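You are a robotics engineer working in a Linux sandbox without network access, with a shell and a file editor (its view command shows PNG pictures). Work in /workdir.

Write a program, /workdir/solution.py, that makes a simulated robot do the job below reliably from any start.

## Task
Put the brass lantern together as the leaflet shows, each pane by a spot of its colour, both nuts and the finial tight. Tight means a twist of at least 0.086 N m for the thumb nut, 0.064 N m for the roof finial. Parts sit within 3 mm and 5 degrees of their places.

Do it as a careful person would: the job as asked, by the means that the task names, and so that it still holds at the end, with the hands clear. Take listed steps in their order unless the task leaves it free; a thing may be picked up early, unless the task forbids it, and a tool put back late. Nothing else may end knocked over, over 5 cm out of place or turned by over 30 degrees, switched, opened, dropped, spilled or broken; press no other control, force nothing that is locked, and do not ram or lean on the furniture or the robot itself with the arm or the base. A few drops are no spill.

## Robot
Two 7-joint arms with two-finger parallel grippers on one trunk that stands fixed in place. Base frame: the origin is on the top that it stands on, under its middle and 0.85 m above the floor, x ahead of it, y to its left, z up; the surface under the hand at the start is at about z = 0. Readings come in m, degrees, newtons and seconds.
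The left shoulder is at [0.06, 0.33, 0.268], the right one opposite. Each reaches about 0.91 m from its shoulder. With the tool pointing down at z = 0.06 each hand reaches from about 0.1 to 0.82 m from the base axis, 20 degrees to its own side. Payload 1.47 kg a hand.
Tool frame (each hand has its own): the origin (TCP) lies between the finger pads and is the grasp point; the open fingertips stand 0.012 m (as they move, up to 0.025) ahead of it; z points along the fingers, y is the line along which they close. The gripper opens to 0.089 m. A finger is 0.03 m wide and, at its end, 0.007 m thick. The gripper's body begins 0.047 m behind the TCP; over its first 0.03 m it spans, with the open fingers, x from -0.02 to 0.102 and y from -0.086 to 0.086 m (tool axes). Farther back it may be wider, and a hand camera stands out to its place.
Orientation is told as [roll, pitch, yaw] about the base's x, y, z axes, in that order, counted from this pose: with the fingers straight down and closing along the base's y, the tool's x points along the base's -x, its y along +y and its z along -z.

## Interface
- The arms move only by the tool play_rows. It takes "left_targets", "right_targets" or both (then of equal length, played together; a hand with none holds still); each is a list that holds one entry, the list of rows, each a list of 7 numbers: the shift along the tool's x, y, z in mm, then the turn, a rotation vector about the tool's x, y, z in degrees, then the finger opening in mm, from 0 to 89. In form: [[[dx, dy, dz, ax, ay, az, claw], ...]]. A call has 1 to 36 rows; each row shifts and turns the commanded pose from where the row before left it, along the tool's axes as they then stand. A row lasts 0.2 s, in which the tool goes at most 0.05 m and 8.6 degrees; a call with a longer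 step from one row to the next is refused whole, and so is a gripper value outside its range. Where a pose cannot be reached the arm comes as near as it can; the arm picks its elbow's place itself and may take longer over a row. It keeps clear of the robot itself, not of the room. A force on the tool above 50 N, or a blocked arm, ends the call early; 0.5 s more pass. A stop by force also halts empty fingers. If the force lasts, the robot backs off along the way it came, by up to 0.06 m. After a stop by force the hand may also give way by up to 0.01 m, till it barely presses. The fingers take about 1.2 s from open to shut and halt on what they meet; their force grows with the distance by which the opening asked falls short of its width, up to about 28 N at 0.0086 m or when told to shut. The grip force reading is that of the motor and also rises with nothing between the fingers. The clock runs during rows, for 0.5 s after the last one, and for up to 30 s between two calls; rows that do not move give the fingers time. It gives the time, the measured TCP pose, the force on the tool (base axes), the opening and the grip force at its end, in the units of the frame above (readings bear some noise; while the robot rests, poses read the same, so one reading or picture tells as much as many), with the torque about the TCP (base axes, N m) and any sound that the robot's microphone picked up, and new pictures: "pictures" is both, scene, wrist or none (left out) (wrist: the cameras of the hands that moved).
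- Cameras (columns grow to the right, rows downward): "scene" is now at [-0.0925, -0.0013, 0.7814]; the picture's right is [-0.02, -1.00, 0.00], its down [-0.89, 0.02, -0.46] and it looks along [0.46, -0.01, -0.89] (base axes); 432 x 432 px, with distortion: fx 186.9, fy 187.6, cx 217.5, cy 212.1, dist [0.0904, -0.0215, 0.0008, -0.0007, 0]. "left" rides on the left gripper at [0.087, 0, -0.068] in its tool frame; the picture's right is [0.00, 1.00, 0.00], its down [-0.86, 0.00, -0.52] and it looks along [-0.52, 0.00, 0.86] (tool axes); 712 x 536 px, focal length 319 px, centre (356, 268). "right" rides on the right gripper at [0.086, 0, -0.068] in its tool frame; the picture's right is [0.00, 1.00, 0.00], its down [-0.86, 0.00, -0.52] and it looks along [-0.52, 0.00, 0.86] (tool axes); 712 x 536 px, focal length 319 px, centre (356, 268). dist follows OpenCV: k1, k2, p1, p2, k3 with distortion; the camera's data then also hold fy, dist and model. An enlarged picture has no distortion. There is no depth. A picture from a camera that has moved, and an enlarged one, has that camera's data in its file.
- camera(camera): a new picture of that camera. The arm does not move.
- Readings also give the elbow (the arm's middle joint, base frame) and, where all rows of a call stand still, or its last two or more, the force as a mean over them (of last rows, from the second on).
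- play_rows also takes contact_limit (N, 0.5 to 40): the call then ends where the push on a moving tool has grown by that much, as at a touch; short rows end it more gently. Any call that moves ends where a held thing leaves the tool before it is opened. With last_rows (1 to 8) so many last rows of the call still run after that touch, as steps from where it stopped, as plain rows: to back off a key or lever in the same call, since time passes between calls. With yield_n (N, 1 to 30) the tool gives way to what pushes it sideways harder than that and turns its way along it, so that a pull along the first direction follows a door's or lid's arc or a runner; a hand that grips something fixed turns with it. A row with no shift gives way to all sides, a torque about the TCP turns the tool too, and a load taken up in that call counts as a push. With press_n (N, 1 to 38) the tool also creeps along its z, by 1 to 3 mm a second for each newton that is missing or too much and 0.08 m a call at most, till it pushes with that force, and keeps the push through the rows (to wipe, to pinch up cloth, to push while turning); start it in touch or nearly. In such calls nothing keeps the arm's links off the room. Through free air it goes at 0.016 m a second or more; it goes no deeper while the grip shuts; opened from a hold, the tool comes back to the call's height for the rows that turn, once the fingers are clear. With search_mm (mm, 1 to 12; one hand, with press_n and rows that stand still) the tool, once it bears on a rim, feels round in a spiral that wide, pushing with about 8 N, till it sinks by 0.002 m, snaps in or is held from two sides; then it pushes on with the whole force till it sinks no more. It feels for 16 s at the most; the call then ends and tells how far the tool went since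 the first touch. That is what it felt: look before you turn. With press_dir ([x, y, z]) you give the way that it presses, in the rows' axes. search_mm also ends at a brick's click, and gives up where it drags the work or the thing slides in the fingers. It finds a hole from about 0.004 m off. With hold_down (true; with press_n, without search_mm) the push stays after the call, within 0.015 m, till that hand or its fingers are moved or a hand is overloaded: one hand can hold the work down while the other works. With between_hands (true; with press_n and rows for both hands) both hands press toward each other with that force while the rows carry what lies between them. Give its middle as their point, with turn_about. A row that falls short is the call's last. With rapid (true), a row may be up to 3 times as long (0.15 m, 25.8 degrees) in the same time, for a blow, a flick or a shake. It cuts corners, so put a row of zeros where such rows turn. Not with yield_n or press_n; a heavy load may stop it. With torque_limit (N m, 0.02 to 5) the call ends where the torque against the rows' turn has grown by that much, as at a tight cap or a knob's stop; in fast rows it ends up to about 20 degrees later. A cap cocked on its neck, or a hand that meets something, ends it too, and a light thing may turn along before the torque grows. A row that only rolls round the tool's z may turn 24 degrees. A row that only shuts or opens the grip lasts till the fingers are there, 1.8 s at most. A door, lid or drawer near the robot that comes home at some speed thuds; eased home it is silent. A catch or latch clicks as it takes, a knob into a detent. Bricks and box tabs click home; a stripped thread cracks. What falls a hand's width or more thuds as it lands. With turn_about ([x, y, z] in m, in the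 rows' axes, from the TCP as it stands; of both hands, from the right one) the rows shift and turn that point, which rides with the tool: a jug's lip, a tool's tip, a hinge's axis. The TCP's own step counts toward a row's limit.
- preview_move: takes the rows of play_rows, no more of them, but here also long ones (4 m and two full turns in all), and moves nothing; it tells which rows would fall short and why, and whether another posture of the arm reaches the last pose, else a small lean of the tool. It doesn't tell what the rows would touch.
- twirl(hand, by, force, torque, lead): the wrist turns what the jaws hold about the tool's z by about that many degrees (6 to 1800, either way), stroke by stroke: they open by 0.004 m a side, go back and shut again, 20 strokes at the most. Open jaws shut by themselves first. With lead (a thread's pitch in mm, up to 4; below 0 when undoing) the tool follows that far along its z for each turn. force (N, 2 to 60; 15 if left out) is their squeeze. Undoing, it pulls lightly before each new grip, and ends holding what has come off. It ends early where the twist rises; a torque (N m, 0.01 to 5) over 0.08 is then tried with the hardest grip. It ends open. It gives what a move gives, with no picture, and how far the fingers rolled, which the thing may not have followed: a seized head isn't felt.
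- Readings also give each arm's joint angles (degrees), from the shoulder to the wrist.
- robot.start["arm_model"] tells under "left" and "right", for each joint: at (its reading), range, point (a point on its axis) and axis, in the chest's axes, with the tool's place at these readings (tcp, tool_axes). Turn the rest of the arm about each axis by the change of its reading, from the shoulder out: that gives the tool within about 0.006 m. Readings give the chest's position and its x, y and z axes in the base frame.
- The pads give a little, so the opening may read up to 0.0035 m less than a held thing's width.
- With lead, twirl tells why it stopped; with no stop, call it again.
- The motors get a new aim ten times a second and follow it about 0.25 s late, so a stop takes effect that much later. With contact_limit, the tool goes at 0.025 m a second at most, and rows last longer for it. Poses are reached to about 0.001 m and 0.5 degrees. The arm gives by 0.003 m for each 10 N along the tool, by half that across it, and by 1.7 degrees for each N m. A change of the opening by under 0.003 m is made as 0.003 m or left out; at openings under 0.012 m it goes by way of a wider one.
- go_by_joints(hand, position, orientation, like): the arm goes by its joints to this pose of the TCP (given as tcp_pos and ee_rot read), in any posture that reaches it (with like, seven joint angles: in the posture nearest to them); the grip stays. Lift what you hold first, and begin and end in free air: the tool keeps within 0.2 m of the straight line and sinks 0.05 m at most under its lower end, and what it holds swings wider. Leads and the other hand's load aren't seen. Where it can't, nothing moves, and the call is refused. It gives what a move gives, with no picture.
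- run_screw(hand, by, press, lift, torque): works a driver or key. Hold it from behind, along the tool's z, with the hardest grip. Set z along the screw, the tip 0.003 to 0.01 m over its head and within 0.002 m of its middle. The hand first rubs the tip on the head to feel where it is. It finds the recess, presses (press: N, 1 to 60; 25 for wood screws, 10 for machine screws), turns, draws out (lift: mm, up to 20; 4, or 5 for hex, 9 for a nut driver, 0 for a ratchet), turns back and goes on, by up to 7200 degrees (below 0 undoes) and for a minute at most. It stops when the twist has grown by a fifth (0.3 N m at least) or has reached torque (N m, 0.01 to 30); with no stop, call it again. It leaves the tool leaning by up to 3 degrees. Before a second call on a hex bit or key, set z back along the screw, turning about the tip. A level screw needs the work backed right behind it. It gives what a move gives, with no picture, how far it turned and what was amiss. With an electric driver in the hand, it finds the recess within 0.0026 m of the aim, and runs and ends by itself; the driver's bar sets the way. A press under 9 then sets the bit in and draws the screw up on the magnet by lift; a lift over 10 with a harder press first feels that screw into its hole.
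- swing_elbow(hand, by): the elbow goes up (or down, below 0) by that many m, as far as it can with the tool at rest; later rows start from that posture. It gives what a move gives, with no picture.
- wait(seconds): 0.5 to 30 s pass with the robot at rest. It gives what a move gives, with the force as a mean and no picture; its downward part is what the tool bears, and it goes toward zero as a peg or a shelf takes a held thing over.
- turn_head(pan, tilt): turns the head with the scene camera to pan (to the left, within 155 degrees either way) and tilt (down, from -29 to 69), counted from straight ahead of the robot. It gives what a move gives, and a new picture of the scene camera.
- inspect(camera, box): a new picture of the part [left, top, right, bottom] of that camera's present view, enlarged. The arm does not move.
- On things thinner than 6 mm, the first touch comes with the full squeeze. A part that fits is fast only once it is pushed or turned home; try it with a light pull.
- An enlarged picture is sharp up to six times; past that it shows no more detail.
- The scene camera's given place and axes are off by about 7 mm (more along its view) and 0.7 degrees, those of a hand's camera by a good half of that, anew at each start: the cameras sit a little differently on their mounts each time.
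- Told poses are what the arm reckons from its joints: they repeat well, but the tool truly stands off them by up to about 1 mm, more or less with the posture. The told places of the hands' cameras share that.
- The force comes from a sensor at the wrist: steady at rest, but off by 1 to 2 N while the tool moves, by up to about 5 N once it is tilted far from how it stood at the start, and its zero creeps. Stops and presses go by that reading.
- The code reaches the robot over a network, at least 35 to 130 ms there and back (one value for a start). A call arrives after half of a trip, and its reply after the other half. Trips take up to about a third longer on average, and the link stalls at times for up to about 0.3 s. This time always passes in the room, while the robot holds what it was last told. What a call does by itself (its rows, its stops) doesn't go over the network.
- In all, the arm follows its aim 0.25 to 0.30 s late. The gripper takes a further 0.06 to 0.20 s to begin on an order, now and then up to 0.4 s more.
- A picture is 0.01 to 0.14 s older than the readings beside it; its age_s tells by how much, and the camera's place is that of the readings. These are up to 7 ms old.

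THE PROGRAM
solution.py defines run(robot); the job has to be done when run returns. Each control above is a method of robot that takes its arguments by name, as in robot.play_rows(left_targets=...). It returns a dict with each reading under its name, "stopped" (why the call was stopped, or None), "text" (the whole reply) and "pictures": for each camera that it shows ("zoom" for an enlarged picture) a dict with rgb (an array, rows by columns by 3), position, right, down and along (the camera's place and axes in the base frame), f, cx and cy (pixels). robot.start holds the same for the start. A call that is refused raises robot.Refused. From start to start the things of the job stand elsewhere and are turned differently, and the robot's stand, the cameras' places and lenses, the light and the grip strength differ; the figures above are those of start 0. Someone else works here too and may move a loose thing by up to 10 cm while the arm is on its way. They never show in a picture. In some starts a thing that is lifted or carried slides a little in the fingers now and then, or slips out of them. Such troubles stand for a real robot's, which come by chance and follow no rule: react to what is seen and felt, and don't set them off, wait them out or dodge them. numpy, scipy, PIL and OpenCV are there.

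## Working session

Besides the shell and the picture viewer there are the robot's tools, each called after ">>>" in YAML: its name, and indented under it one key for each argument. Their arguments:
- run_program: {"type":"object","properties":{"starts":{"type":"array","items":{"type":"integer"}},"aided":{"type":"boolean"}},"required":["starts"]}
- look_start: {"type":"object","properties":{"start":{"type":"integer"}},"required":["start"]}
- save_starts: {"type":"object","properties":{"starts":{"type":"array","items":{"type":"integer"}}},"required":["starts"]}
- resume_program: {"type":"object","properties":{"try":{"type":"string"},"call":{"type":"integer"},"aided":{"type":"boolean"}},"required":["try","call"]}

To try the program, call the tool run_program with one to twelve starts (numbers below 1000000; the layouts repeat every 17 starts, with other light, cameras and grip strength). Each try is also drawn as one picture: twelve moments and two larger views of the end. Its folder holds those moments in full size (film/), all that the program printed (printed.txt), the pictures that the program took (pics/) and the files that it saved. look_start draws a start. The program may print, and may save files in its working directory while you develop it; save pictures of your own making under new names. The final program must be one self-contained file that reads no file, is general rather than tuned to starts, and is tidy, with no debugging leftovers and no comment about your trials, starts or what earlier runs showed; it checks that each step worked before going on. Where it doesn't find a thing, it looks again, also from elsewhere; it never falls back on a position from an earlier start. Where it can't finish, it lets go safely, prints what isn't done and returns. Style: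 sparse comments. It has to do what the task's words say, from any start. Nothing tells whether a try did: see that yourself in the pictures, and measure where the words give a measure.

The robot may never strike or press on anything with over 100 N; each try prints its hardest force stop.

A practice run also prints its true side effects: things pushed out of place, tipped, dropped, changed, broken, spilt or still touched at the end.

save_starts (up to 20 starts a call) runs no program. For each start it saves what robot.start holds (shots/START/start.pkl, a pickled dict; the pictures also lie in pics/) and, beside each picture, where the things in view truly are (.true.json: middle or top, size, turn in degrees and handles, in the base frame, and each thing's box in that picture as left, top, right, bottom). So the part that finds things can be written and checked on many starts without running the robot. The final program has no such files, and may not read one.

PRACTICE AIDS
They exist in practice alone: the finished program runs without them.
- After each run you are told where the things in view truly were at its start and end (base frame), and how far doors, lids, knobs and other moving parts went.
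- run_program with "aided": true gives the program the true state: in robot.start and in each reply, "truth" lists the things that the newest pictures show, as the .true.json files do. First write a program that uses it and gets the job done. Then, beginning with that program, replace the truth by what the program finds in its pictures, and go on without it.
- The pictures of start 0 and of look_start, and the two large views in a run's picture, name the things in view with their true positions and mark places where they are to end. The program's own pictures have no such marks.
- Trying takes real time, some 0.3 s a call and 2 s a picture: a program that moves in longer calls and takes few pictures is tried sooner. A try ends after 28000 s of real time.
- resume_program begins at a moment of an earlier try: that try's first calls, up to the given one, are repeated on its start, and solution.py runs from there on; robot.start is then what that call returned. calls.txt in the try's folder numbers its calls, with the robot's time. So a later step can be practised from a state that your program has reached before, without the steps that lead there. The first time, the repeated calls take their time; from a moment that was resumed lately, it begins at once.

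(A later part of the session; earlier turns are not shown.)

```bash
cd /workdir/dev; cat plan.py; cat parts.py
```

```text
from arm import *

# ---------------------------------------------------------------- planning

STANDOFF, LIFT = .045, .02
CLUTTER = .085
RELEASE = 7 * MM
FAR_LIMIT = .125
SLOPES = -50, -30, -15, 0, 10, 15, 20, 30, 35, 45, 55, 70
ROLLS = 0, -12, 12, -24, 24, -35, 35
SLACKS = (6, 0), (3.5, 2)


class Grasp:
    """A tool pose in a part's frame; one that can stand the part up leans to its top by `slope` degrees."""

    def __init__(self, pose, width, cost=0., slack=7, slope=None, roll=0):
        self.pose, self.width, self.cost, self.opening = pose, width, cost, width + 2 * slack * MM
        self.slack, self.slope, self.roll = slack, slope, roll


@functools.cache
def top_grasps(kind):
    if kind is CROWN:
        places = [side(k) @ shift(PANE_CIRCLE) @ spin(a) for k in range(6) for a in (90, -90)]
    elif kind is BASE:
        places = [corner(k) @ spin(a) for k in (0, 3) for a in (90, -90)]
    else:
        places = [spin(a) for a in range(0, 360, 180 if kind.flat else 15)]
    back = shift(z=-fingertip(kind.width - 2 * MM))
    return [Grasp(P @ shift(z=kind.tip + PAD * np.sin(np.radians(abs(tilt)))) @ frame(turn([0, 1, 0], tilt) @ DOWN) @ back,
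                  kind.width, cost + abs(tilt) / 10 + kind.flat * max(tilt - 10, 0) / 8, slack)
            for P in places for tilt in (0, 10, -10, 16, -16, 25, -25, 33, -33) if abs(tilt) <= kind.tilt
            for slack, cost in ((7, 0), (3.5, 2))]


def deepest(T, pose, pads, board):
    """A grasp pushed on along the fingers as far as the ground allows."""
    corners = apply(pose @ T, pads)
    return T @ shift(z=min(((corners[:, 2] - board.level(corners, MM)).min() - 1.5 * MM) / -(pose @ T)[2, 2], .012))


def side_grasps(kind, pose, board):
    """Grasps across a round part at this pose, which has its x axis as high as can be."""
    grasps, reach = [], fingertip(kind.width)
    line, rolls = np.outer(np.arange(*kind.band, MM), UP), ROLLS if abs(pose[2, 2]) < .98 else range(0, 360, 30)
    for slope, roll, (slack, extra) in itertools.product(SLOPES, rolls, SLACKS):
        R = turn(UP, roll) @ turn([0, 1, 0], -90 - slope)
        if (pose[:3, :3] @ R)[2, 2] > -.72:
            continue
        pads = np.vstack([hand_shape(round(kind.width / MM + 2 * gap), 2).points for gap in (0, slack)])
        lean, options = turn([0, 1, 0], -lean_for(kind, slope)) @ turn(UP, -roll), []
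        for along in np.arange(-.01, kind.height + .02, MM):
            T = deepest(frame(R, (0, 0, along)) @ shift(z=-reach), pose, pads, board)
            x, _, z = apply(inv(T), line).T
            touched = line[(np.abs(x) < PAD - MM) & (z < reach - 1.5 * MM), 2]
            if len(touched) > 5:
                stands = (apply(T, pads) @ lean[2]).min() > (kind.shape.points @ lean[2]).min() + 2.5 * MM
                stands = stands and slope + kind.lean > 30
                options.append((not stands, abs(touched.mean() - kind.band.mean()) / .01 + 8 / len(touched), along, T))
        extra += 6 * abs(pose[2, :3] @ R[:, 1])
        for lies, cost, _, T in [min(options), options[0], options[-1]] if options else []:
            grasps += [Grasp(T @ spin(flip), kind.width, cost + extra, slack,
                             None if lies or flip and slope < 50 else slope, roll) for flip in (0, 180)]
    return grasps


def rough_grasps(kind, pose, board):
    """Grasps of a lying part aslant or from end to end, which serve to bring it to a roomier place."""
    grasps, girth = [], kind.shape.points[np.abs(kind.shape.points[:, 0]) < 2 * MM]
    for skew in range(15, 180, 15) if kind is not CANDLE else ():
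        level = turn([0, 1, 0], -90) @ turn(UP, skew)
        span = girth @ level[:, 1]
        ends, width = girth[[span.argmin(), span.argmax()]], np.ptp(span)
        slant = angle(unit(ends[1] - ends[0]), level[:, 1])
        for tilt, aside, (slack, extra) in itertools.product(range(-40, 41, 10), (0, -8, 8), SLACKS) if slant < 30 else ():
            pads = np.vstack([hand_shape(round(width / MM + 2 * gap), 2).points for gap in (0, slack)])
            T = frame(level @ turn([0, 1, 0], tilt), ends.mean(0)) @ shift(aside * MM, 0, -fingertip(width))
            T = deepest(T, pose, pads, board)
            x, _, z = apply(inv(T), ends).T
            if np.abs(x).max() < PAD - 2 * MM and z.max() < fingertip(width) - 3 * MM:
                cost = 2 + extra + (abs(tilt) / 2 + abs(aside) + slant) / 10
                grasps += [Grasp(T @ spin(flip), width, cost, slack) for flip in (0, 180)]
    return grasps


def pane_turns(kind):
    """The four ways in which a pane fills the same place."""
    return [flip @ spin(a) for flip in (np.eye(4), upended(kind)) for a in (0, 180)]


def edge_grasps(kind, slopes, heights, depths):
    """Grasps of a pane by its long edges, with a corner of the pads at these heights and depths behind its face (mm)."""
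    width = 2 * PANE_HALF
    return [Grasp(spin(90) @ shift(kind.width / 2 - depth * MM, 0, height * MM) @ frame(turn([0, 1, 0], -90 - slope))
                  @ shift(-PAD, 0, -fingertip(width)) @ spin(flip), width, 5 / depth + height / 30 - 2 + extra, slack)
            for slope, height, depth, flip, (slack, extra) in itertools.product(slopes, heights, depths, (0, 180), SLACKS)]


@functools.cache
def pane_grasps(kind):
    """Grasps of a fallen pane: by its long edges, or by its faces at a corner."""
    grasps = edge_grasps(kind, range(0, 91, 15), (58, 84), (2.4, 3.1, 7, 11))
    grasps += [Grasp(shift(PANE_HALF - .011, 0, kind.height - .011) @ frame(turn([0, 1, 0], -90 - slope))
                     @ shift(z=.01 - fingertip(kind.width)) @ spin(flip), kind.width, extra, slack)
               for slope, flip, (slack, extra) in itertools.product((30, 45, 60), (0, 180), SLACKS)]
    return [Grasp(S @ g.pose, g.width, g.cost, g.slack) for g in grasps for S in pane_turns(kind)]


def lean_for(kind, slope):
    """Tilt at which a part held from the side is set down, so that the hand stays clear of the ground."""
    return np.clip(35 - slope, 0, kind.lean)


def clearance(T, width, points):
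    """Least gap between the points and the hand on its way along its z axis to T."""
    p = apply(inv(T), points)
    p = p[(np.abs(p[:, :2]) < .19).all(1) & (p[:, 2] < .1)]
    p[:, 1] = np.abs(p[:, 1])
    low, high = hand_blocks(width).transpose(1, 0, 2)
    low[:, 2], high[0, 2] = -1, high[0, 2] - 4 * MM
    p, low, high = (a.astype(np.float32).T for a in (p, low, high))
    gaps = np.maximum(low[..., None] - p[:, None], p[:, None] - high[..., None]).clip(0)
    return np.sqrt((gaps ** 2).sum(0).min(initial=1))


Choice = collections.namedtuple('Choice', 'cost arm grasp index goal')


class Planner:
    """Finds an arm, a grasp and a goal for one part, clear of the obstacle points."""

    def __init__(self, arms, board, obstacles, shunned, hang=0.):
        self.arms, self.board, self.obstacles, self.shunned = arms, board, obstacles, shunned
        self.height = obstacles[:, 2].max() + .055 + max(hang, .035)
        self.tree = cKDTree(obstacles)
        self.feet = np.vstack([np.linspace(arm.shoulder * [1, 1, 0], arm.shoulder, 14) for arm in arms])
        self.known = {}

    def beyond(self, points):
        """How far points reach past the board's far edge and past its ends, where the counter is crowded."""
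        x, y, _ = apply(inv(self.board.pose), points).T
        return x - self.board.half[0], np.abs(y) - self.board.half[1]

    def trespass(self, points, margin):
        """Cost of having points near or past the board's far edge, below the tops of the things there."""
        return max((self.beyond(points)[0] - np.interp(points[:, 2], [.2, .26], [0, .09])).max() + margin, 0) / .012

    def hand_cost(self, T, width, opening):
        key = (T[:3] + 1e-6).round(4).tobytes(), opening
            corners = np.vstack([apply(T, hand_shape(round(w / MM)).points) for w in (width, opening)])
            cost, (far, aside) = np.inf, self.beyond(corners)
            if (corners[:, 2] - self.board.level(corners, 0)).min() > .5 * MM and far.max() < FAR_LIMIT:
                close = self.obstacles[self.tree.query_ball_point(apply(T, [.02, 0, -.06]), .17)]
                gap = min(clearance(T, opening, close), clearance(T, opening, self.feet) - .06)
                if gap > 1.5 * MM:
                    cost = (4 * max(1 - gap / .015, 0) ** 2 + max(3.5 * MM - gap, 0) / (.3 * MM)
                            + max(self.trespass(corners - back * T[:3, 2], .01) for back in (0, STANDOFF))
                            + np.minimum(aside - .08, CLUTTER - corners[:, 2]).clip(0).max() / .01)
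            self.known[key] = cost

    def room(self, arm, T, joints):
        links = arm.links(joints)
        far, aside = self.beyond(links)
        gaps = [links[:, 2] - np.interp(aside, [0, .05], [BOARD_TOP, CLUTTER]), self.tree.query(links)[0],
                np.interp(links[:, 2], [.17, .27], [.065, FAR_LIMIT]) - far]
        return min(min(map(np.min, gaps)) - LINK, arm.room(T, joints))

    def reach(self, arm, T):
        """Cost of having this arm at T, and the step by which it rises from there."""
        key = (T[:3] + 1e-6).round(4).tobytes(), arm
            self.known[key], back = (np.inf, None), T @ shift(z=-STANDOFF)
            low = arm.solve(T)
            if low is not None and self.room(arm, T, low) > 0 and (middle := arm.solve(back, low)) is not None:
                postures = [(T, low), (back, middle)]
                postures += [arm.way_up(P, joints, self.height, 0) for P, joints in postures]
                if all(postures) and (gap := min(self.room(arm, *posture) for posture in postures)) > 0:
                    cost = (3 * max(1 - gap / .03, 0) + ((np.linalg.norm((T[:3, 3] - arm.shoulder)[:2]) - .38) / .2) ** 2
                            + self.trespass(arm.links(middle)[8:], LINK) + strain(low)
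                            + sum(7 for other, P in self.shunned if other is arm and near(P, T, .02, 20)))
                    self.known[key] = cost, (postures[2][0] - T)[:3, 3]

    def goal(self, arm, grasp, goals, limit=np.inf):
        """Cost and index of the cheapest of the (cost, pose of the part) goals."""
        choice = None
        for index, (cost, pose) in enumerate(goals):
            T = pose @ grasp.pose
            if cost < limit:
                cost += self.hand_cost(T, grasp.width, grasp.width + RELEASE)
            if cost < limit:
                cost += self.reach(arm, T)[0]
            if cost < limit:
                limit, choice = cost, index
        return limit, choice

    def pick(self, part, grasps, goals, busy, least=np.inf):
        """The cheapest choice of an arm, a grasp and one of goals(grasp) that costs less than `least`, or None."""
        cloud, order = part.cloud[::4] + [0, 0, LIFT], itertools.count()
        picks = [(grasp.cost + self.hand_cost(part.pose @ grasp.pose, grasp.width, grasp.opening) + .5 * (arm is not busy),
                  next(order), arm, grasp, False) for grasp in grasps for arm in self.arms]
        heapq.heapify(picks)
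        choice = None
        while picks and picks[0][0] + 1.5 < least:
            cost, _, arm, grasp, reached = heapq.heappop(picks)
            if not reached:
                more, step = self.reach(arm, part.pose @ grasp.pose)
                if more < np.inf and min(self.tree.query(cloud + step * share, distance_upper_bound=.01)[0].min()
                                         for share in np.linspace(.07, 1, 12)) > 4 * MM:
                    heapq.heappush(picks, (cost + more, next(order), arm, grasp, True))
                continue
            rest, index = self.goal(arm, grasp, goals(grasp), least - cost)
            if index is not None:
                least = cost + rest
                choice = Choice(least, arm, grasp, index, goals(grasp)[index][1])
        return choice

    def access(self, T, width):
        """Cost of taking a part with the hand at T."""
        return self.hand_cost(T, width, width + .012) + min(self.reach(arm, T)[0] for arm in self.arms)

    def spots(self, origin, reserved, room=.035, count=14):
        """Free places on the board as (cost, point), the roomy and near ones first."""
        x, y = (np.arange(.03 - half, half - .029, .01) for half in self.board.half)
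        points = apply(self.board.pose, [(a, b, BOARD_TOP) for a in x for b in y])
        taken = np.vstack([self.obstacles[self.obstacles[:, 2] > BOARD_TOP + MM], *reserved])
        free = cKDTree(taken[:, :2]).query(points[:, :2])[0]
        cost = np.linalg.norm(points - origin, axis=1) / .3 + 3 * np.maximum(1 - (free - room) / .04, 0)
        cost += np.where(free > room, 0, np.inf) + np.maximum(.05 - self.board.inside(points), 0) / .02
        found = []
        while len(found) < count and cost.min() < np.inf:
            found.append((cost.min(), points[cost.argmin()]))
            cost[np.linalg.norm(points - found[-1][1], axis=1) < .03] = np.inf
        return found
from vis import *

# ---------------------------------------------------------------- the kit

BOARD_TOP = 12 * MM
ROD_CIRCLE, PANE_CIRCLE, SPOT_CIRCLE = 66 * MM, 57.2 * MM, 37 * MM
FLOOR, CROWN_SEAT, ROOF_SEAT, SHORT_ROD_TOP, ROD_TOP = 16 * MM, 91 * MM, 99 * MM, 104 * MM, 126 * MM
ROOF_PLATE, NECK_TOP, STUD_TOP = 14.3 * MM, 64.3 * MM, 74.6 * MM
PANE_HALF, RACK_TOP = 22 * MM, 14 * MM
PITCH, THREAD = 1., 6 * MM
COLOURS = ('red', 'green', 'blue')


def corner(k):
    return spin(60 * k) @ shift(ROD_CIRCLE)


def side(k):
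    return spin(60 * k + 30)


def base_solids():
    solids = [lathe([(81, 0), (81, 4.8)], 6), lathe([(78.2, 4.8), (78.2, 16)], 6),
              lathe([(22, 16), (22, 21.5), (19, 21.5), (17.8, 20.3), (17.8, 16.1)], 24)]
    for k in range(6):
        tip = [(2.85, 124.4), (2, 125.6)] if k % 3 == 0 else [(2.85, 100.5), (1, 103.9)]
        solids.append(placed(lathe([(2.85, 16), *tip], 10), corner(k)))
        solids += [placed(box(x, (-22.1, 22.1), (16, 21.7)), side(k)) for x in ((49.2, 53.4), (61.4, 65.4))]
        solids.append(placed(circle(8.85, 16), side(k) @ shift(SPOT_CIRCLE)))
    return solids


def crown_solids():
    boss = lathe([(3.9, 0), (9.5, 0), (9.5, 8), (3.9, 8), (3.9, .1)], 14)
    bars = [box(x, (-27, 27), (0, 8)) for x in ((46.5, 52.5), (61.7, 67.7))]
    return [placed(boss, corner(k)) for k in range(6)] + [placed(bar, side(k)) for k in range(6) for bar in bars]


def roof_solids():
    dome = [(38 * np.cos(t), 14.3 + 35.6 * np.sin(t)) for t in np.linspace(0, 1.28, 6)]
    return [lathe([(76.6, 0), (76.6, 11.3)], 6), lathe([(78, 11.3), (78, 14.3)], 6), lathe(dome, 24),
            lathe([(11, 48.4), (11, 64.3)]), lathe([(2.9, 64.3), (2.9, 73.4), (1.7, 74.6)], 10),
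            *(placed(circle(4.1, 14.3), corner(k)) for k in (0, 3))]


def pane_solids():
    rings = [box((-x, x), (-y, y), [z])[0] for x, y, z in ((20.8, .8, 0), (22, 2, 2.7), (22, 2, 90.3), (20.8, .8, 93))]
    lines = [(-20, 2.7), (20, 2.7), (20, 90.3), (-20, 90.3)], [(0, 22.5), (12.3, 46.5), (0, 70.5), (-12.3, 46.5)]
    return [(np.vstack(rings), lathe([(1, 0)] * 4, 4)[1]),
            *((np.array([(x, y, z) for x, z in line]) * MM, []) for line in lines for y in (-2, 2))]


def rests(elevations, step, sweep=360):
    """Orientations in which to look for a part: its axis at these elevations, turned about the vertical."""
    return [turn(UP, yaw) @ turn([1, 0, 0], 90 - up) for up in elevations for yaw in range(0, sweep, step)]


class Kind:
    """A type of part, with its sizes in mm.

    It is gripped across `width` within the `band` of heights above its foot; from above, the fingertips come down to
    the height `tip`, leaning by `tilt` degrees at most. It rights itself from a tilt of `lean` degrees and looks the same every `symmetry` degrees.
    """

    def __init__(self, name, solids, orientations, width=0, band=(0, 0), tip=0, tilt=0, lean=0, symmetry=0,
                 reversible=False, paint='brass'):
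        self.name, self.shape, self.orientations, self.paint = name, Shape(*solids), orientations, paint
        self.width, self.band, self.tip, self.lean = width * MM, np.array(band) * MM, tip * MM, lean
        self.tilt, self.symmetry, self.reversible = tilt, symmetry, reversible
        self.height = self.shape.points[:, 2].max()
        self.radius = np.linalg.norm(self.shape.points[:, :2], axis=1).max()
        self.middle, self.large, self.flat = np.array([0, 0, self.height / 2]), self.radius > .05, paint in COLOURS


def upended(kind):
    return shift(z=kind.height) @ frame(DOWN)


ANY_WAY = [[np.eye(3)] + rests([55], 45) + rests([0], 15) + rests([25, -25], 30)]
LEVEL = [rests([90], 6, 60)]
BASE = Kind('base', base_solids(), LEVEL, 5.7, tip=96, symmetry=180)
ROOF = Kind('roof', roof_solids(), LEVEL, 22, tip=51, symmetry=180)
CROWN = Kind('crown', crown_solids(), LEVEL, 21.2, tip=1.5, symmetry=60, reversible=True)
CUP = Kind('cup', [lathe([(17, 0), (17, 24), (13.3, 24), (11.75, 22.4), (11.75, 3.5)], 24)], ANY_WAY,
           34, (0, 24), 10, tilt=16, lean=15)
CANDLE = Kind('candle', [lathe([(11, 0), (11, 50)], 24), lathe([(.6, 50), (.6, 57)], 6)], ANY_WAY,
              22, (0, 50), 28, tilt=25, lean=3, paint='wax')
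COLUMN = Kind('column', [lathe([(3.6, 8), (3.6, 1), (4.5, 0), (7.45, 0), (7.45, 5.5), (6.3, 8.6), (6.3, 29.5),
                                (7.5, 37.5), (6.3, 45.5), (6.3, 66.4), (7.45, 69.5), (7.45, 75), (4.5, 75),
                                (3.6, 74), (3.6, 67)], 16)],
              [[np.eye(3)], rests([0], 10, 180) + rests([20], 15)], 15, (33, 75), 54, tilt=25, reversible=True)
NUT = Kind('nut', [lathe([(3, 4), (3, 0), (10.35, 0), (10.35, 16), (6.5, 21), (1.95, 26)], 24)], ANY_WAY,
           20.6, (0, 16), 6, lean=22)
FINIAL = Kind('finial', [lathe([(3.3, 4), (3.3, 0), (9, 0), (9, 12.25)], 24),
                         lathe([(9, 12.25), (14.45, 17.2), (14.45, 28.4), (5.65, 35.4)], 24),
                         lathe([(5.65, 35.4), (2, 44.7)], 24)], ANY_WAY, 28.9, (17, 28), 12, lean=6)
FALLEN = rests([0], 10, 180) + rests([60, 25], 15) + [R @ turn(UP, 90) for R in rests([0], 10, 180)]
PANES = {colour: Kind(colour + ' pane', pane_solids(), [rests([90], 10, 180), FALLEN], 4, (0, 93), 82,
                      tilt=33, symmetry=180, reversible=True, paint=colour) for colour in COLOURS}
SMALL = [*PANES.values(), COLUMN, CUP, FINIAL, NUT, CANDLE]
TORQUES = {NUT: .15, FINIAL: .12}
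KIT = [BASE, ROOF, CROWN, *SMALL, *PANES.values(), *[COLUMN] * 5, NUT]
ROD_TIPS = Shape(*(placed(lathe([(2.85, 107), (2.85, 124.4), (2, 125.6)], 10), corner(k)) for k in (0, 3)))
ROOF_HOLES = Shape(*(placed(lathe([(4.1, 14.3), (4.1, 14.4)]), corner(k)) for k in (0, 3)))
STUD = Shape(lathe([(2.85, -10), (2.85, -1.3), (2, 0)], 16))
RACK = Shape(*(box((-25, 25), (y - 3, y + 3), (0, 14)) for y in (-5.5, 5.5)))
PEG = Shape(lathe([(3, 0), (3, 6), (1, 9)], 8))
RAILS = Shape(*(box((x - 5, x + 5), (-78, 78), (-8, 0)) for x in (-27, 27)))
```

```bash
cd /workdir/dev; cat arm.py; cat build.py dbg.py full.sh res.sh sb.sh
```

```text
from find import *

# ---------------------------------------------------------------- the arms

SHUT = 0.
WIDE = 89 * MM
PAD, LINK = 16 * MM, .05
TOUCH = 4.


class Setback(Exception):
    """A step did not go as planned."""


class OutOfReach(Setback):
    """The arm could not do what was asked of it."""


def told(reply, words):
    return words in (reply['stopped'] or '')


def fingertip(width):
    """How far the fingertips stand ahead of the TCP."""
    return np.sqrt(.055 ** 2 - (width / 2 - .0089) ** 2) - .03


def hand_blocks(width):
    """Blocks that hold one half of the hand, each as (low, high) corners in the tool frame."""
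    y, z = width / 2, fingertip(width)
    return np.array([[(-PAD, y, z - .04), (PAD, y + .0065, z)],
                     [(-.009, y, z - .04), (.009, y + .0135, z - .009)],
                     [(-.012, y - .002, z - .06), (.012, y + .022, z - .036)],
                     [(-.012, y - .002, z - .07), (.012, y + .036, z - .048)],
                     [(-.015, 0, z - .1), (.015, .056 + .34 * width, z - .06)],
                     [(-.028, 0, -.08), (.028, .05, -.047)],
                     [(-.039, 0, -.2), (.039, .05, -.07)],
                     [(-.06, 0, -.13), (0, .02, -.086)],
                     [(0, 0, -.11), (.11, .022, -.06)]])


def strain(joints):
    """Cost of a posture with the elbow folded tight or swung aside, or with the wrist near the end of its roll."""
    return joints[2] ** 2 + joints[4] ** 2 / 2 + 300 * max(joints[3] - 2.96, 0) + 3 * max(abs(joints[6]) - 2.5, 0)


@functools.cache
def hand_shape(width_mm, blocks=9):
    halves = hand_blocks(width_mm * MM)[:blocks].transpose(0, 2, 1) / MM
    return Shape(*(box(x, ys, z) for x, y, z in halves for ys in (y, -y[::-1])))


class Arm:
    def __init__(self, robot, name):
        self.robot, self.name, self.side = robot, name, 1 if name == 'left' else -1
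        model = robot.start['arm_model'][name]
        chest = frame(np.transpose(robot.start['chest axes']), robot.start['chest position'])
        self.zero, self.limits = np.radians(model['at']), np.radians(model['range']).T + [[.07], [-.07]]
        self.points, self.axes = apply(chest, model['point']), unit(model['axis']) @ chest[:3, :3].T
        self.home = chest @ frame(Rotation.from_matrix(np.transpose(model['tool_axes'])).as_matrix(), model['tcp'])
        self.shoulder = self.points[1]
        self.rest = frame(tool_axes(160 * self.side), self.shoulder + [-.12, .45 * self.side, .2])
        _, points, axes = self.forward(self.solve(self.rest))
        idle = np.vstack([np.linspace(points[1] * [1, 1, 0], points[1], 12), np.linspace(points[1], points[2], 12),
                          points[1] + np.outer([-.055, .055], axes[1])])
        self.others = cKDTree(np.vstack([idle * [1, -1, 1], np.linspace([-.07, 0, 0], [-.11, 0, .8], 20)]))
        self.mount, self.white = np.eye(4), None
        self.aim, self.claw, self.holding = np.eye(4), WIDE, None
        self.read(robot.start)
        self.camera = inv(self.pose) @ camera_pose(robot.start['pictures'][name])

    def forward(self, joints):
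        """Tool pose, and a point and the direction of each joint's axis."""
        R, t, points, axes = np.eye(3), np.zeros(3), [], []
        turns = Rotation.from_rotvec(self.axes * (joints - self.zero)[:, None]).as_matrix()
        for step, point, axis in zip(turns, self.points, self.axes):
            points.append(R @ point + t)
            axes.append(R @ axis)
            R, t = R @ step, t + R @ (point - step @ point)
        return frame(R, t) @ self.home, np.array(points), np.array(axes)

    def solve(self, T, seed=None):
        """Joint angles that reach T, or None. The elbow is up, or swung aside where that helps close to the foot."""
        if seed is not None:
            return self.settle(T, seed)
        azimuth = heading(T[:3, 3] - .2 * T[:3, 2] - self.shoulder)
        roll, found = self.side * (heading(align(T[:3, 2], -UP) @ T[:3, 0]) - azimuth), []
        for swing in (0, 1, -1) if np.linalg.norm((T[:3, 3] - self.shoulder)[:2]) < .2 else (0,):
            seed = np.array([-self.side * azimuth, -20, 0, 120, 0, 70, roll]) + swing * np.array([-50, -20, 65, 40, 45, 0, -33])
            if (joints := self.settle(T, np.radians(wrap(seed)))) is not None:
                found.append(joints)
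                if strain(joints) < .5:
                    break
        return min(found, key=strain, default=None)

    def settle(self, T, seed):
        """Joint angles near the seed that reach T, or None."""
        joints, liked = seed.copy(), np.array([0, 0, 1.1, 0, .8, 0, 0]) * np.round(seed[2] / 1.2)
        for _ in range(60):
            P, points, axes = self.forward(joints)
            error = np.r_[(T - P)[:3, 3], .3 * Rotation.from_matrix(T[:3, :3] @ P[:3, :3].T).as_rotvec()]
            J = np.vstack([np.cross(axes, P[:3, 3] - points).T, .3 * axes.T])
            inverse = J.T @ np.linalg.inv(J @ J.T + 1e-4 * np.eye(6))
            step = inverse @ error - (np.eye(7) - inverse @ J) @ ((joints - liked) * [0, 0, .5, 0, .15, 0, 0])
            joints += step * min(1, .3 / np.abs(step).max())
            joints[:6] = joints[:6].clip(*self.limits[:, :6])
            if np.abs(step).max() < .003:
                break
        joints[6] = np.radians(wrap(np.degrees(joints[6])))
        return joints if np.linalg.norm(error) < MM and abs(joints[6]) < self.limits[1, 6] else None

    def links(self, joints):
        """Middles of the spheres that hold the wrist and the forearm."""
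        T, points, axes = self.forward(joints)
        wrist, elbow = points[5], points[3]
        line = [apply(T, [0, 0, -.16]), points[6], wrist, wrist - axes[4] * (axes[4] @ (wrist - elbow)), elbow]
        return np.vstack([*(np.linspace(a, b, 8) for a, b in zip(line, line[1:])), wrist + np.outer([-.05, .05], axes[5])])

    def room(self, T, joints):
        """The gap left to the robot's own body, to the other arm at rest and to the ends of the elbow and the wrist."""
        hand = apply(T, hand_shape(60).points)
        own = np.linalg.norm(np.c_[(hand - self.shoulder)[:, :2], np.maximum(.2 - hand[:, 2], 0)], axis=1)
        return min(self.others.query(self.links(joints))[0].min() - LINK - .11, self.others.query(hand)[0].min() - .1,
                   own.min() - .08, (joints[3] - .7) / 10, (3.05 - joints[3]) / 8,
                   (self.limits[1, 6] - .1 - abs(joints[6])) / 5)

    def way_up(self, T, joints, height, margin=-.015):
        """Pose and joints to which the hand can rise from T, straight up or else back along its fingers; or None."""
        for way in (UP, -T[:3, 2]):
            if way[2] > .72:
                P = shift(*way * max(height - T[2, 3], 0) / way[2]) @ T
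                high = self.solve(P, joints)
                if high is not None and abs(high[6] - joints[6]) < 1 and self.room(P, high) > margin:
                    return P, high

    def read(self, reply):
        roll, pitch, yaw = reply[self.name + '_ee_rot']
        self.pose = frame(tool_axes(yaw, pitch, roll), reply[self.name + '_tcp_pos'])
        self.width, self.joints = reply[self.name + '_width'], np.radians(reply[self.name + '_joint angles'])
        self.force = np.array(reply[self.name + '_ft_force'])
        if reply['stopped'] or not near(self.aim, self.pose, 1.5 * MM, 1):
            self.aim = self.pose
        if self.holding and (self.width < max(self.holding - 8 * MM, .4 * MM) or told(reply, 'left the tool')):
            self.holding = None
            raise Setback('the part slipped out of the fingers')
        return reply

    def call(self, control, **arguments):
        try:
            return self.read(getattr(self.robot, control)(**arguments))
        except self.robot.Refused as refusal:
            self.aim = self.pose
            raise OutOfReach(str(refusal))

    def play(self, steps, **options):
        rows = [[*(step[:3] / MM), *np.degrees(step[3:]), self.claw / MM] for step in steps]
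        return self.call('play_rows', **{self.name + '_targets': [np.array(rows).tolist()]}, **options)

    def line(self, *targets, pace=.03, touch=None):
        """Go straight from target to target. With `touch` (N), stop at a contact and return False."""
        poses = [self.aim]
        for T in targets:
            start, whole = poses[-1], untwist(inv(poses[-1]) @ T)
            count = int(max(np.linalg.norm(whole[:3]) / pace, np.degrees(np.linalg.norm(whole[3:])) / 7) + .99)
            poses += [start @ twist(whole * (k + 1) / count) for k in range(count)]
        for k in range(0, len(poses) - 1, 36):
            part = poses[k:k + 37]
            self.aim = part[-1]
            reply = self.play([untwist(inv(a) @ b) for a, b in zip(part, part[1:])],
                              **({'contact_limit': touch} if touch else {}))
            if reply['stopped'] and touch:
                return False
            if reply['stopped']:
                raise Setback(reply['stopped'])
            if not near(self.pose, part[-1], 6 * MM):
                log('short', [v for k, v in reply.items() if 'out of reach' in k], np.degrees(self.joints), self.pose[:3, 3])
                raise OutOfReach('the arm fell short')
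        return True

    def rise(self, height):
        """Go up to this height; where the arm can't go straight, make for the middle of its range meanwhile."""
        top = self.way_up(self.aim, self.joints, height)
        for _ in range(6):
            left, inward = height - self.aim[2, 3], self.shoulder + [.27, -.15 * self.side, 0] - self.aim[:3, 3]
            if left < 5 * MM:
                return
            with contextlib.suppress(OutOfReach):
                if top:
                    self.line(top[0])
                else:
                    self.line(shift(*unit(inward[:2]) * left / 2, left) @ self.aim, pace=.005, touch=TOUCH)
            top = None
        raise OutOfReach('the hand cannot get clear')

    def jump(self, T, joints):
        self.aim = T
        angles = Rotation.from_matrix(T[:3, :3] @ DOWN).as_euler('xyz', degrees=True)
        reply = self.call('go_by_joints', hand=self.name, position=T[:3, 3].tolist(), orientation=angles.tolist(),
                          like=np.degrees(joints).tolist())
        if reply['stopped']:
            raise Setback(reply['stopped'])

    def fingers(self, opening):
        self.claw, self.holding = min(opening, WIDE), None
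        self.play([np.zeros(6)])

    def view(self, box):
        picture = self.robot.inspect(camera=self.name, box=box)['pictures']['zoom']
        view = View(picture, self.mount, [(hand_shape(round(self.width / MM), 6), self.pose)])
        if self.white is None:
            self.white = white_of(view)
        view.masks = paints(view, self.white)
        return view

    def zoom(self, points, margin=12 * MM):
        """An enlarged picture of the place where these points are."""
        camera = self.robot.start['pictures'][self.name]
        p = apply(inv(self.pose @ self.camera @ self.mount), points)
        centre, depth = np.array([camera['cx'], camera['cy']]), p[:, 2:].clip(.03)
        low, high = ((p[:, :2] - margin) / depth).min(0), ((p[:, :2] + margin) / depth).max(0)
        half = centre * np.clip(((high - low) / 2 * camera['f'] / centre).max(), 1 / 6, 1)
        middle = ((low + high) / 2 * camera['f'] + centre).clip(half, 2 * centre - half)
        return self.view(np.r_[middle - half, middle + half].round().astype(int).tolist())
"""build.py: concatenates the modules into /workdir/solution.py without the dev logging"""
import re,ast,sys
HEAD='''"""Assembles the brass lantern: base, cup, candle, columns, crown, panes, roof, thumb nuts and finial.

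The hand cameras find each part by its colour and measure it by fitting its edges. Every part is measured again in the
hand and over its seat, and is lowered by touch. After a setback the whole board is looked over anew.
"""
'''
out=[]
for m in 'vis parts find arm plan job'.split():
    s=open('/workdir/dev/%s.py'%m).read()
    s=re.sub(r'^from (vis|parts|find|arm|plan) import \*\n','',s,flags=re.M)
    s=re.sub(r'^ *(log\(|find\.log).*\n','',s,flags=re.M)
    out.append(s.strip('\n'))
text=HEAD+'\n\n\n'.join(out)+'\n'
ast.parse(text)
open(sys.argv[1] if len(sys.argv)>1 else '/workdir/solution.py','w').write(text)
print(len(text.splitlines()),'lines; longest',max(map(len,text.splitlines())))
"""dev harness: logging, overlays, state saving for resume"""
import os; os.environ['OMP_NUM_THREADS']='1'
import sys,time,pickle,builtins,traceback
import numpy as np, cv2
cv2.setNumThreads(1)
np.set_printoptions(precision=4,suppress=True,linewidth=200)
ST=dict(n=0,calls=0,t=0)
def fmt(a):
    if isinstance(a,(float,np.floating)): return '%.4g'%a
    if isinstance(a,np.ndarray): return '['+' '.join('%.4f'%x if np.abs(a).max()<1 and len(a)<4 else '%.1f'%x for x in a.ravel())+']'
    if isinstance(a,list): return '['+' '.join(fmt(x) for x in a)+']'
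    return str(a)
def note(*a):
    with open('log.txt','a') as f: print(*a,file=f)
def pack(v): return dict(rgb=cv2.imencode('.png',v.rgb)[1],told=v.told,pose=v.pose,f=v.f,centre=v.centre,white=v.white,hand=v.hand)
def log(*a,show=None,views=None):
    tag=''
    if a==('SAVE',): return save(JOB[0])
    if views: return pickle.dump(dict(views=[pack(v) for v in views]),open('views%04d.pkl'%ST['calls'],'wb'))
    if show:
        from vis import apply
        view,shape,T=show; im=(255*(view.rgb/255.)**.8).astype(np.uint8); p,_=view.outline(shape,T,500)
        for x,y in view.project(apply(T,p)): cv2.circle(im,(int(round(x)),int(round(y))),0 if len(p)>300 else 1,(0,255,255),-1)
        pickle.dump(dict(views=[pack(view)],T=T,what=a[:2],before=ST.get('before')),open('o%03d.pkl'%(ST['n']+1),'wb'))
        ST['n']+=1; tag='#%d'%ST['n']; cv2.imwrite('o%03d.jpg'%ST['n'],im[...,::-1],[1,88])
    note('%d/%.0f'%(ST['calls'],ST['t']),*map(fmt,a),tag)
builtins.log=log
class Proxy:
    def __init__(s,r): s._r=r; s.start=r.start; s.Refused=r.Refused
    def __getattr__(s,n):
        f=getattr(s._r,n)
        def g(**k):
            ST['calls']+=1; r=f(**k); ST['t']=r.get('t',ST['t'])
            if r.get('stopped') and n!='twirl' and 'changed by as much as was asked' not in r['stopped']: log('  stop',n,r['stopped'][:150].replace('the force on the tool changed by as much as was asked; the commanded pose now lies on the row','TOUCH|').split('|')[0])
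            if n=='play_rows' and r.get('stopped') and (h:='left' if 'left_targets' in k else 'right'): ST['last']=(r[h+'_tcp_pos'],r[h+'_ft_force'],r[h+'_moment'],r[h+'_joint angles'])
            for key in r:
                if 'sound' in key or 'heard' in key: log('  sound',r[key])
            return r
        return g
import job as J
J.print=lambda *a:(print(ST["calls"],a[0][:110]),note(ST["calls"],*a,ST.get("last") if "met some" in a[0] or "way" in a[0] else "")) if len(a)==1 and isinstance(a[0],str) else print(*a)
_view=J.Arm.view
def view(self,box):
    v=_view(self,box); v.white=self.white; v.hand=(round(self.width*1000),self.pose); return v
J.Arm.view=view
def load_views(f):
    out=[]
    D=pickle.load(open(f,'rb'))
    for d in D['views'] if isinstance(D,dict) else D:
        if d['rgb'].ndim<3: d['rgb']=cv2.imdecode(d['rgb'],1)
        T=d['told']; v=J.View(dict(rgb=d['rgb'],right=T[:3,0],down=T[:3,1],along=T[:3,2],position=T[:3,3],f=d['f'],cx=d['centre'][0]+.5,cy=d['centre'][1]+.5),blockers=[(J.hand_shape(d['hand'][0],6),d['hand'][1])])
        v.pose=d['pose']; v.masks=J.paints(v,d["white"]); v.white=d["white"]; v.hand=d["hand"]; out.append(v)
    return out
_zoom=J.Arm.zoom
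def zoom(self,*a):
    ST['before']=[(p.kind.name,p.pose,p.seat) for p in JOB[0].parts]; return _zoom(self,*a)
J.Arm.zoom=zoom
JOB=[None]; _init=J.Job.__init__
def init(self,r): _init(self,r); JOB[0]=self
J.Job.__init__=init
KINDS=[J.BASE,J.ROOF,J.CROWN,*J.SMALL]
def save(job):
    d=dict(ST=dict(ST),start=job.arms[0].robot.start,job={k:v for k,v in job.__dict__.items() if k not in('arms','parts','base','busy','shunned','load','lookouts','intent')},busy=job.arms.index(job.busy) if job.busy else None,
      parts=[{k:v for k,v in p.__dict__.items() if k not in('kind','probes')} for p in job.parts],arms=[{k:v for k,v in a.__dict__.items() if k!='robot'} for a in job.arms])
    pickle.dump(d,open('state%04d.pkl'%ST['calls'],'wb')); note('S%d'%ST['calls'])
def load(robot,f):
    d=pickle.load(open(f,'rb')); ST.update(d['ST']); now=robot.start; robot.start=d['start']; job=J.Job(robot); job.__dict__.update(d["job"])
    for p,x in zip(job.parts,d['parts']):
        p.__dict__.update(x)
    if 'rack' not in x:
        import glob
        first=d if 'states/' in f else pickle.load(open(sorted(glob.glob(os.path.dirname(f)+'/state*.pkl'))[0],'rb'))
        for p,x in zip(job.parts,first['parts']):
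            if x['pose'] is not None and J.racked(p.kind,x['pose']): p.rack=x['pose']
    for a,x in zip(job.arms,d['arms']): a.__dict__.update(x)
    job.busy=None if d['busy'] is None else job.arms[d['busy']]
    return job

CHAOS={}
J.PATIENCE=10
_pick=J.Job.pick
def pick(self,arm,part,grasp,views=()):
    load=_pick(self,arm,part,grasp,views); todo=CHAOS.get(part.kind.name.split()[-1])
    if todo and (h:=todo.pop(0)):
        h,dx,dy=(*np.atleast_1d(h),0,0)[:3]
        arm.line(J.shift(z=h-J.LIFT)@arm.aim); arm.line(J.shift(dx,dy,0)@arm.aim); log('CHAOS drop',part.kind.name,h)
        arm.claw=grasp.width+.012; arm.play([np.zeros(6)]*4); arm.claw=0; arm.play([np.zeros(6)]*2)
    return load
J.Job.pick=pick
def start_no(): return int(os.getcwd().split('start')[-1])
#!/bin/bash
cat > /workdir/solution.py <<EOT
import sys; sys.path.insert(0,'/workdir/dev')
from dbg import *
def run(robot):
    try: J.run(Proxy(robot))
    except Exception: print(traceback.format_exc()[-700:])
EOT
#!/bin/bash
# res.sh TRY CALL [python line]: writes a solution.py that resumes from a saved state
cat > /workdir/solution.py <<EOT
import sys; sys.path.insert(0,'/workdir/dev')
from dbg import *
def run(robot):
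    job=load(Proxy(robot),'/workdir/runs/$1/state%04d.pkl'%$2)
    try:
        ${3:-pass}
        job.assemble()
    except Exception: print(traceback.format_exc()[-500:])
EOT
#!/bin/bash
# sb.sh RUN [context] [width] [lines]: setbacks with context
for d in /workdir/runs/$1_start*; do echo "== $(basename $d) $(tail -1 $d/log.txt | cut -c1-100)"; grep -v '^S[0-9]*$' $d/log.txt | grep -B${2:-2} -h "setback\|Traceback\|Error" | grep -v '^--' | cut -c1-${3:-190} | head -${4:-24}; done
```

```bash
cd /workdir/dev; cat find.py
```

```text
from parts import *

# ---------------------------------------------------------------- finding things

CELL = 1.5 * MM
AREA = np.array([[.03, -.66], [.57, .66]])
GRID = np.stack(np.meshgrid(*(np.arange(a, b, CELL) for a, b in AREA.T), indexing='ij'), -1)


def white_of(view):
    """Log colour of the grey counter, which makes up much of an overview."""
    log = np.log(view.rgb[::3, ::3].reshape(-1, 3) + 4.)
    log = log[(log[:, 1] > np.log(70)) & (log.max(1) < np.log(245))]
    warmth = log[:, 0] - log[:, 2]
    grey = log[np.abs(warmth - np.percentile(warmth, 25)) < .06]
    return np.median(grey - grey[:, 1:2], axis=0)


def paints(view, white):
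    """Masks of the kit's materials, by colour ratios that shadows leave alone."""
    rgb = cv2.GaussianBlur(view.rgb.astype(np.float32), (0, 0), 1.)
    r, g, b = (np.log(rgb + 4) - white.astype(np.float32)).transpose(2, 0, 1)
    gold, warmth = g - b - .8 * (r - g), r - b
    masks = dict(brass=(gold > .4) & (r > g) & (r - g < .75), red=(r - g > .4) & (gold < 0),
                 green=(g - r > .06) & (g - b > .12), blue=(b - g > .12) & (b - r > .1),
                 wood=(gold > .08) & (gold < .4) & (warmth > .4))
    for colour in COLOURS:
        masks[colour] &= rgb.min(2) < 150
    wax = (warmth < .42) & (gold > .05) & (gold < .25) & (rgb[..., 1] > 50)
    masks['wax'] = cv2.morphologyEx(wax.astype(np.uint8), cv2.MORPH_OPEN, np.ones((5, 5), np.uint8)) > 0
    masks['ground'] = masks['wood'] | (np.abs(warmth) < .12) & (np.abs(gold) < .05) & (rgb[..., 1] < 200)
    return masks


def silhouette(canvas, shape, T, to_pixels):
    for points, faces in shape.solids:
        if faces:
            hull = cv2.convexHull((to_pixels(apply(T, points)) * 8).clip(-1e5, 1e5).round().astype(np.int32))
            cv2.fillConvexPoly(canvas, hull, 1, shift=3)
    return canvas


def from_above(view, image, z):
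    """The image as it falls on the level z, with rows along x and columns along y."""
    at = view.project(np.dstack([GRID[::8, ::8], np.full(GRID[::8, ::8].shape[:2], z)]))
    rows, columns = np.nonzero(((at > -200) & (at < view.size + 200)).all(2))
    if len(rows) < 20:
        return np.zeros(GRID.shape[:2], np.float32)
    H = cv2.findHomography(np.c_[columns, rows] * 8., at[rows, columns])[0]
    return cv2.warpPerspective(image.astype(np.float32), H, GRID.shape[1::-1],
                               flags=cv2.INTER_LINEAR | cv2.WARP_INVERSE_MAP)


class Board:
    """The wooden board; its frame has x across it and y along it."""

    def __init__(self, views):
        wood = np.max([from_above(view, view.masks['wood'], BOARD_TOP) for view in views], axis=0) > .5
        wood = cv2.morphologyEx(wood.astype(np.uint8), cv2.MORPH_OPEN, np.ones((7, 7), np.uint8))
        labels = cv2.connectedComponents(cv2.dilate(wood, np.ones((15, 15), np.uint8)))[1] * wood
        cells = GRID[labels == np.bincount(labels[labels > 0], minlength=1).argmax()]
        corners = cv2.boxPoints(cv2.minAreaRect(cells.astype(np.float32)))
        across = min(corners[1] - corners[0], corners[2] - corners[1], key=np.linalg.norm)
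        R = turn(UP, heading(across * np.sign(across[0])))
        low, high = np.percentile(cells @ R[:2, :2], [.3, 99.7], axis=0)
        self.half = (high - low) / 2 + MM
        self.pose = frame(R, R @ np.r_[(low + high) / 2, 0])

    def inside(self, points):
        """How far points lie within the board's rim (below 0: beyond it)."""
        return (self.half - np.abs(apply(inv(self.pose), points)[..., :2])).min(-1)

    def level(self, points, margin=-3 * MM):
        return np.where(self.inside(points) > -margin, BOARD_TOP, 0.)

    def rest(self, kind, R, xy):
        """Pose of a part that rests in orientation R with its middle over xy."""
        T = frame(R, np.r_[xy, 0] - R @ kind.middle)
        points = apply(T, kind.shape.cloud)
        return shift(z=(self.level(points) - points[:, 2]).max()) @ T


def evidence(view, paint, known):
    """Per pixel: 1 where unexplained paint shows, -1 on bare ground, 0 where neither can be told."""
    covered = np.zeros(view.rgb.shape[:2], np.uint8)
    for shape, T in (*view.blockers, *known):
        silhouette(covered, shape, T, view.project)
    covered = cv2.dilate(covered, np.ones((7, 7), np.uint8)) > 0
    return np.where(covered, 0, np.where(view.masks[paint], 1., -1. * view.masks['ground'])).astype(np.float32)


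def agreement(kind, T, views, images):
    """How well a part's silhouettes match the paint in the views' evidence, from 0 to 1."""
    painted, told = 0, 30
    for view, image in zip(views, images):
        if view.shows(apply(T, kind.middle)):
            body = silhouette(np.zeros(image.shape, np.uint8), kind.shape, T, view.project)
            inside, around = image[body > 0], image[halo(body, 1.5 * MM / view.pixel_size(T[:3, 3])) > 0]
            painted += (inside > 0).sum()
            told += (inside != 0).sum() + .2 * (inside == 0).sum() + (around > 0).sum()
    return painted / told


def halo(body, gap):
    inner, outer = (cv2.dilate(body, np.ones((2 * int(k * gap) + 1,) * 2, np.uint8)) for k in (1.3, 4.5))
    return outer - inner


def candidates(kind, views, images, board, orientations, zone, seeds):
    """For each blob of paint within the zone, the poses whose silhouettes best cover it, one for each slope."""
    top = .02 if kind.large else np.median([np.ptp(kind.shape.points @ R[2]) for R in orientations])
    z = BOARD_TOP + top / 2
    layers = [from_above(view, image, z + dz * top) for dz in ((0, -.4, .4) if top > .04 else (0,))
              for view, image in zip(views, images)]
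    paint = sum(m.clip(0) for m in layers) / np.maximum(sum(np.abs(m) for m in layers), 1)
    size = int(kind.radius / CELL)
    heat = zone * (cv2.blur(paint, (2 * size,) * 2) - cv2.blur(paint, (3 * size + 12,) * 2))
    reach = 8 + int(max(kind.radius, kind.height / 2 * (top < .04)) / CELL / 2)
    span = int(1.15 * np.linalg.norm(kind.shape.points - kind.middle, axis=1).max() / CELL) + 18
    maps = [np.pad(m, span + reach) for m in layers[:len(views)]]
    found = []
    while len(found) < seeds and heat.max() > (.01 if kind.flat else .03):
        i, j = np.unravel_index(heat.argmax(), heat.shape)
        cv2.circle(heat, (int(j), int(i)), size + 8, 0, -1)
        windows = [m[i:i + 2 * (span + reach) + 1, j:j + 2 * (span + reach) + 1] for m in maps]
        windows = [(view, w) for view, w in zip(views, windows) if (w[span:-span, span:-span] > 0).any()]
        here = []
        for R in orientations:
            T = board.rest(kind, R, GRID[i, j])
            gain, area = np.zeros((2 * reach + 1,) * 2, np.float32), 1
            for view, window in windows:
                def to_cells(points):
                    ground = view.eye + (points - view.eye) * (z - view.eye[2]) / (points[:, 2:] - view.eye[2])
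                    return ((ground[:, :2] - GRID[i, j]) / CELL + span)[:, ::-1]
                body = silhouette(np.zeros((2 * span + 1,) * 2, np.float32), kind.shape, T, to_cells)
                template = np.dstack([body, -halo(body, 1)])
                x, y, w, h = cv2.boundingRect(template.any(2).astype(np.uint8))
                part = window[y:y + h + 2 * reach, x:x + w + 2 * reach]
                gain += cv2.matchTemplate(np.dstack([part, part.clip(0)]), template[y:y + h, x:x + w], cv2.TM_CCORR)
                area += body.sum()
            step = np.array(np.unravel_index(gain.argmax(), gain.shape)) - reach
            here.append((gain.max() / np.sqrt(area * max(len(windows), 1)), R, GRID[i, j] + step * CELL))
        here.sort(key=lambda h: -h[0])
        tops = {tuple(abs(R[2]).round(1)): (gain, R, xy) for gain, R, xy in here[::-1] if gain > .6 * here[0][0] > 0}
        found.append([board.rest(kind, R, xy) for _, R, xy in sorted(tops.values(), key=lambda h: -h[0])])
    return [guesses for guesses in found if guesses]


def sixth(kind, T, views, others=()):
    """The base and the roof look alike every 60 degrees, but for the long rods and their holes."""
    marks = ROD_TIPS if kind is BASE else ROOF_HOLES
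    return max((T @ spin(a) for a in (0, 60, -60)),
               key=lambda P: fit(marks, P, views, spread(.7, .3), 1.5 * MM, others).merit)


def racked(kind, T):
    return kind.flat and abs(T[2, 2]) > .99


def refine(kind, guesses, views, others, level, restarts=0):
    """The best fit of a loose part that may lie or lean in any way."""
    views = [view for view in views if view.shows(apply(guesses[0], kind.middle), 0)]
    others = [(shape, T) for shape, T in others if np.linalg.norm((T - guesses[0])[:2, 3]) < .13]

    def fits(T, restarts):
        tilt = 1.5 if abs(T[2, 2]) > .998 and not kind.large else 15
        prior, pivot, around = spread(8, (tilt, tilt, tilt if kind.symmetry else .5)), shift(*kind.middle), others
        if racked(kind, T):
            prior, pivot, around = spread((8, 8, .01), (2, .01, 5)), np.eye(4), [*others, (RACK, T)]
        points = apply(T, kind.shape.points)
        grounded = not kind.symmetry or kind.flat and not racked(kind, T) and (points[:, 2] - level(points)).min() < 4 * MM
        steps = np.random.default_rng(0).normal(size=(restarts, 6)) * np.minimum(prior, spread(1.8, 2.5))
        return [fit(kind.shape, start, views, prior, 6 * MM, around, pivot, level if grounded else None,
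                    500 if kind.large else 250) for start in (T, *(T @ pivot @ twist(s) @ inv(pivot) for s in steps))]

    found = best(f for T in guesses for f in fits(T, restarts))
    if kind in (CUP, CANDLE, NUT):
        found = best([found, *fits(found.pose @ shift(z=kind.band[1]) @ frame(DOWN), restarts // 2)])
    return found._replace(pose=sixth(kind, found.pose, views, others)) if kind is ROOF else found


def fill_paint(kind, T, views, images):
    """The pose near T at which a part's silhouettes best match the paint, whatever it rests on."""
    def moved(x):
        return T @ shift(*kind.middle) @ twist(x * spread(10, 15)) @ shift(*-kind.middle)
    options = dict(initial_simplex=np.vstack([np.zeros(6), np.eye(6)]), maxfev=200)
    return moved(minimize(lambda x: -agreement(kind, moved(x), views, images), np.zeros(6), method='Nelder-Mead',
                          options=options).x)


def pane_ends(kind, T, view, prior):
    """Correct a pane seen edge-on within its own plane, by the ends of its coloured top and of its brass edging."""
    eye, colour = apply(inv(T), view.eye), view.masks[kind.paint] - view.masks['brass'].astype(np.float32)
    out, steps = np.array([np.sign(eye[0]), 0, 0]), np.arange(-80, 81)
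    rows, top = [np.c_[np.diag(1 / prior), np.zeros(6)]], shift(z=kind.height)
    for point, way in ((22 * out + 90.3 * UP, out), (93 * UP - 20.8 * out, -out), (22 * out + 2.7 * UP, -3 * UP)):
        line = (point + np.outer(steps * .2, way)) * MM
        at = view.project(apply(T, line + np.array([[[0, y * MM, 0]] for y in (-.6, 0, .6)]))).astype(np.float32)
        if way[2]:
            clear = np.tanh(view.strength(at, unit(at[:, -1:] - at[:, :1])).mean(0) / 2.5)
        else:
            profile = cv2.remap(colour, at[..., 0], at[..., 1], cv2.INTER_LINEAR, borderMode=cv2.BORDER_REPLICATE)
            clear = np.convolve(np.pad(profile.mean(0), 8, 'edge'), np.sign(np.arange(-8, 9)) / 8, 'valid')
        clear = clear - np.abs(steps) / 400
        if clear.max() > .45:
            seen = line[clear.argmax()]
            normal = unit(np.cross(seen - eye, [0, 1, 0]))
            arm = point * MM - top[:3, 3]
            rows.append(np.r_[normal, np.cross(arm, normal), normal @ (seen - point * MM)] / (.4 * MM))
    rows = np.vstack(rows)
    log('marks', len(rows) - 6, rows[6:, 6] * .4)
    return T @ top @ twist(np.linalg.lstsq(rows[:, :6], rows[:, 6], rcond=None)[0]) @ inv(top)


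def find(wanted, views, board, known, zone):
    """(kind, pose) pairs for as many of the wanted kinds as can be told, beside the known (shape, pose) pairs."""
    wanted, known, found = list(wanted), list(known), []
    passes = [([kind], 1) for kind in wanted if kind.large] + [(SMALL, 1)] * (len(wanted) > 8) + [(SMALL, 2)]
    for kinds, depth in passes:
        fits = []
        for kind in (kind for kind in kinds if kind in wanted):
            images = [evidence(view, kind.paint, known) for view in views]
            for guesses in (guesses for orientations in kind.orientations[:depth] for guesses in
                            candidates(kind, views, images, board, orientations, zone, wanted.count(kind) + 3)):
                if kind.flat and not racked(kind, guesses[0]):
                    guesses = sorted((fill_paint(kind, T, views, images) for T in guesses),
                                     key=lambda T: -agreement(kind, T, views, images))
                if agreement(kind, guesses[0], views, images) > .3:
                    T, share, _ = refine(kind, guesses, views, known, board.level)
                    fits.append((share * agreement(kind, T, views, images), share, kind, T))
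        for _, share, kind, T in sorted(fits, key=lambda f: -f[0]):
            if kind in wanted:
                match = agreement(kind, T, views, [evidence(view, kind.paint, known) for view in views])
                find.log.append((kind.name, apply(T, kind.middle), share, match))
                if match > .45 and share * match > .25:
                    if racked(kind, T):
                        T = refine(kind, [T], views, known, board.level, 10).pose
                    wanted.remove(kind)
                    known.append((kind.shape, T))
                    found.append((kind, T))
    return found
find.log=[]
```

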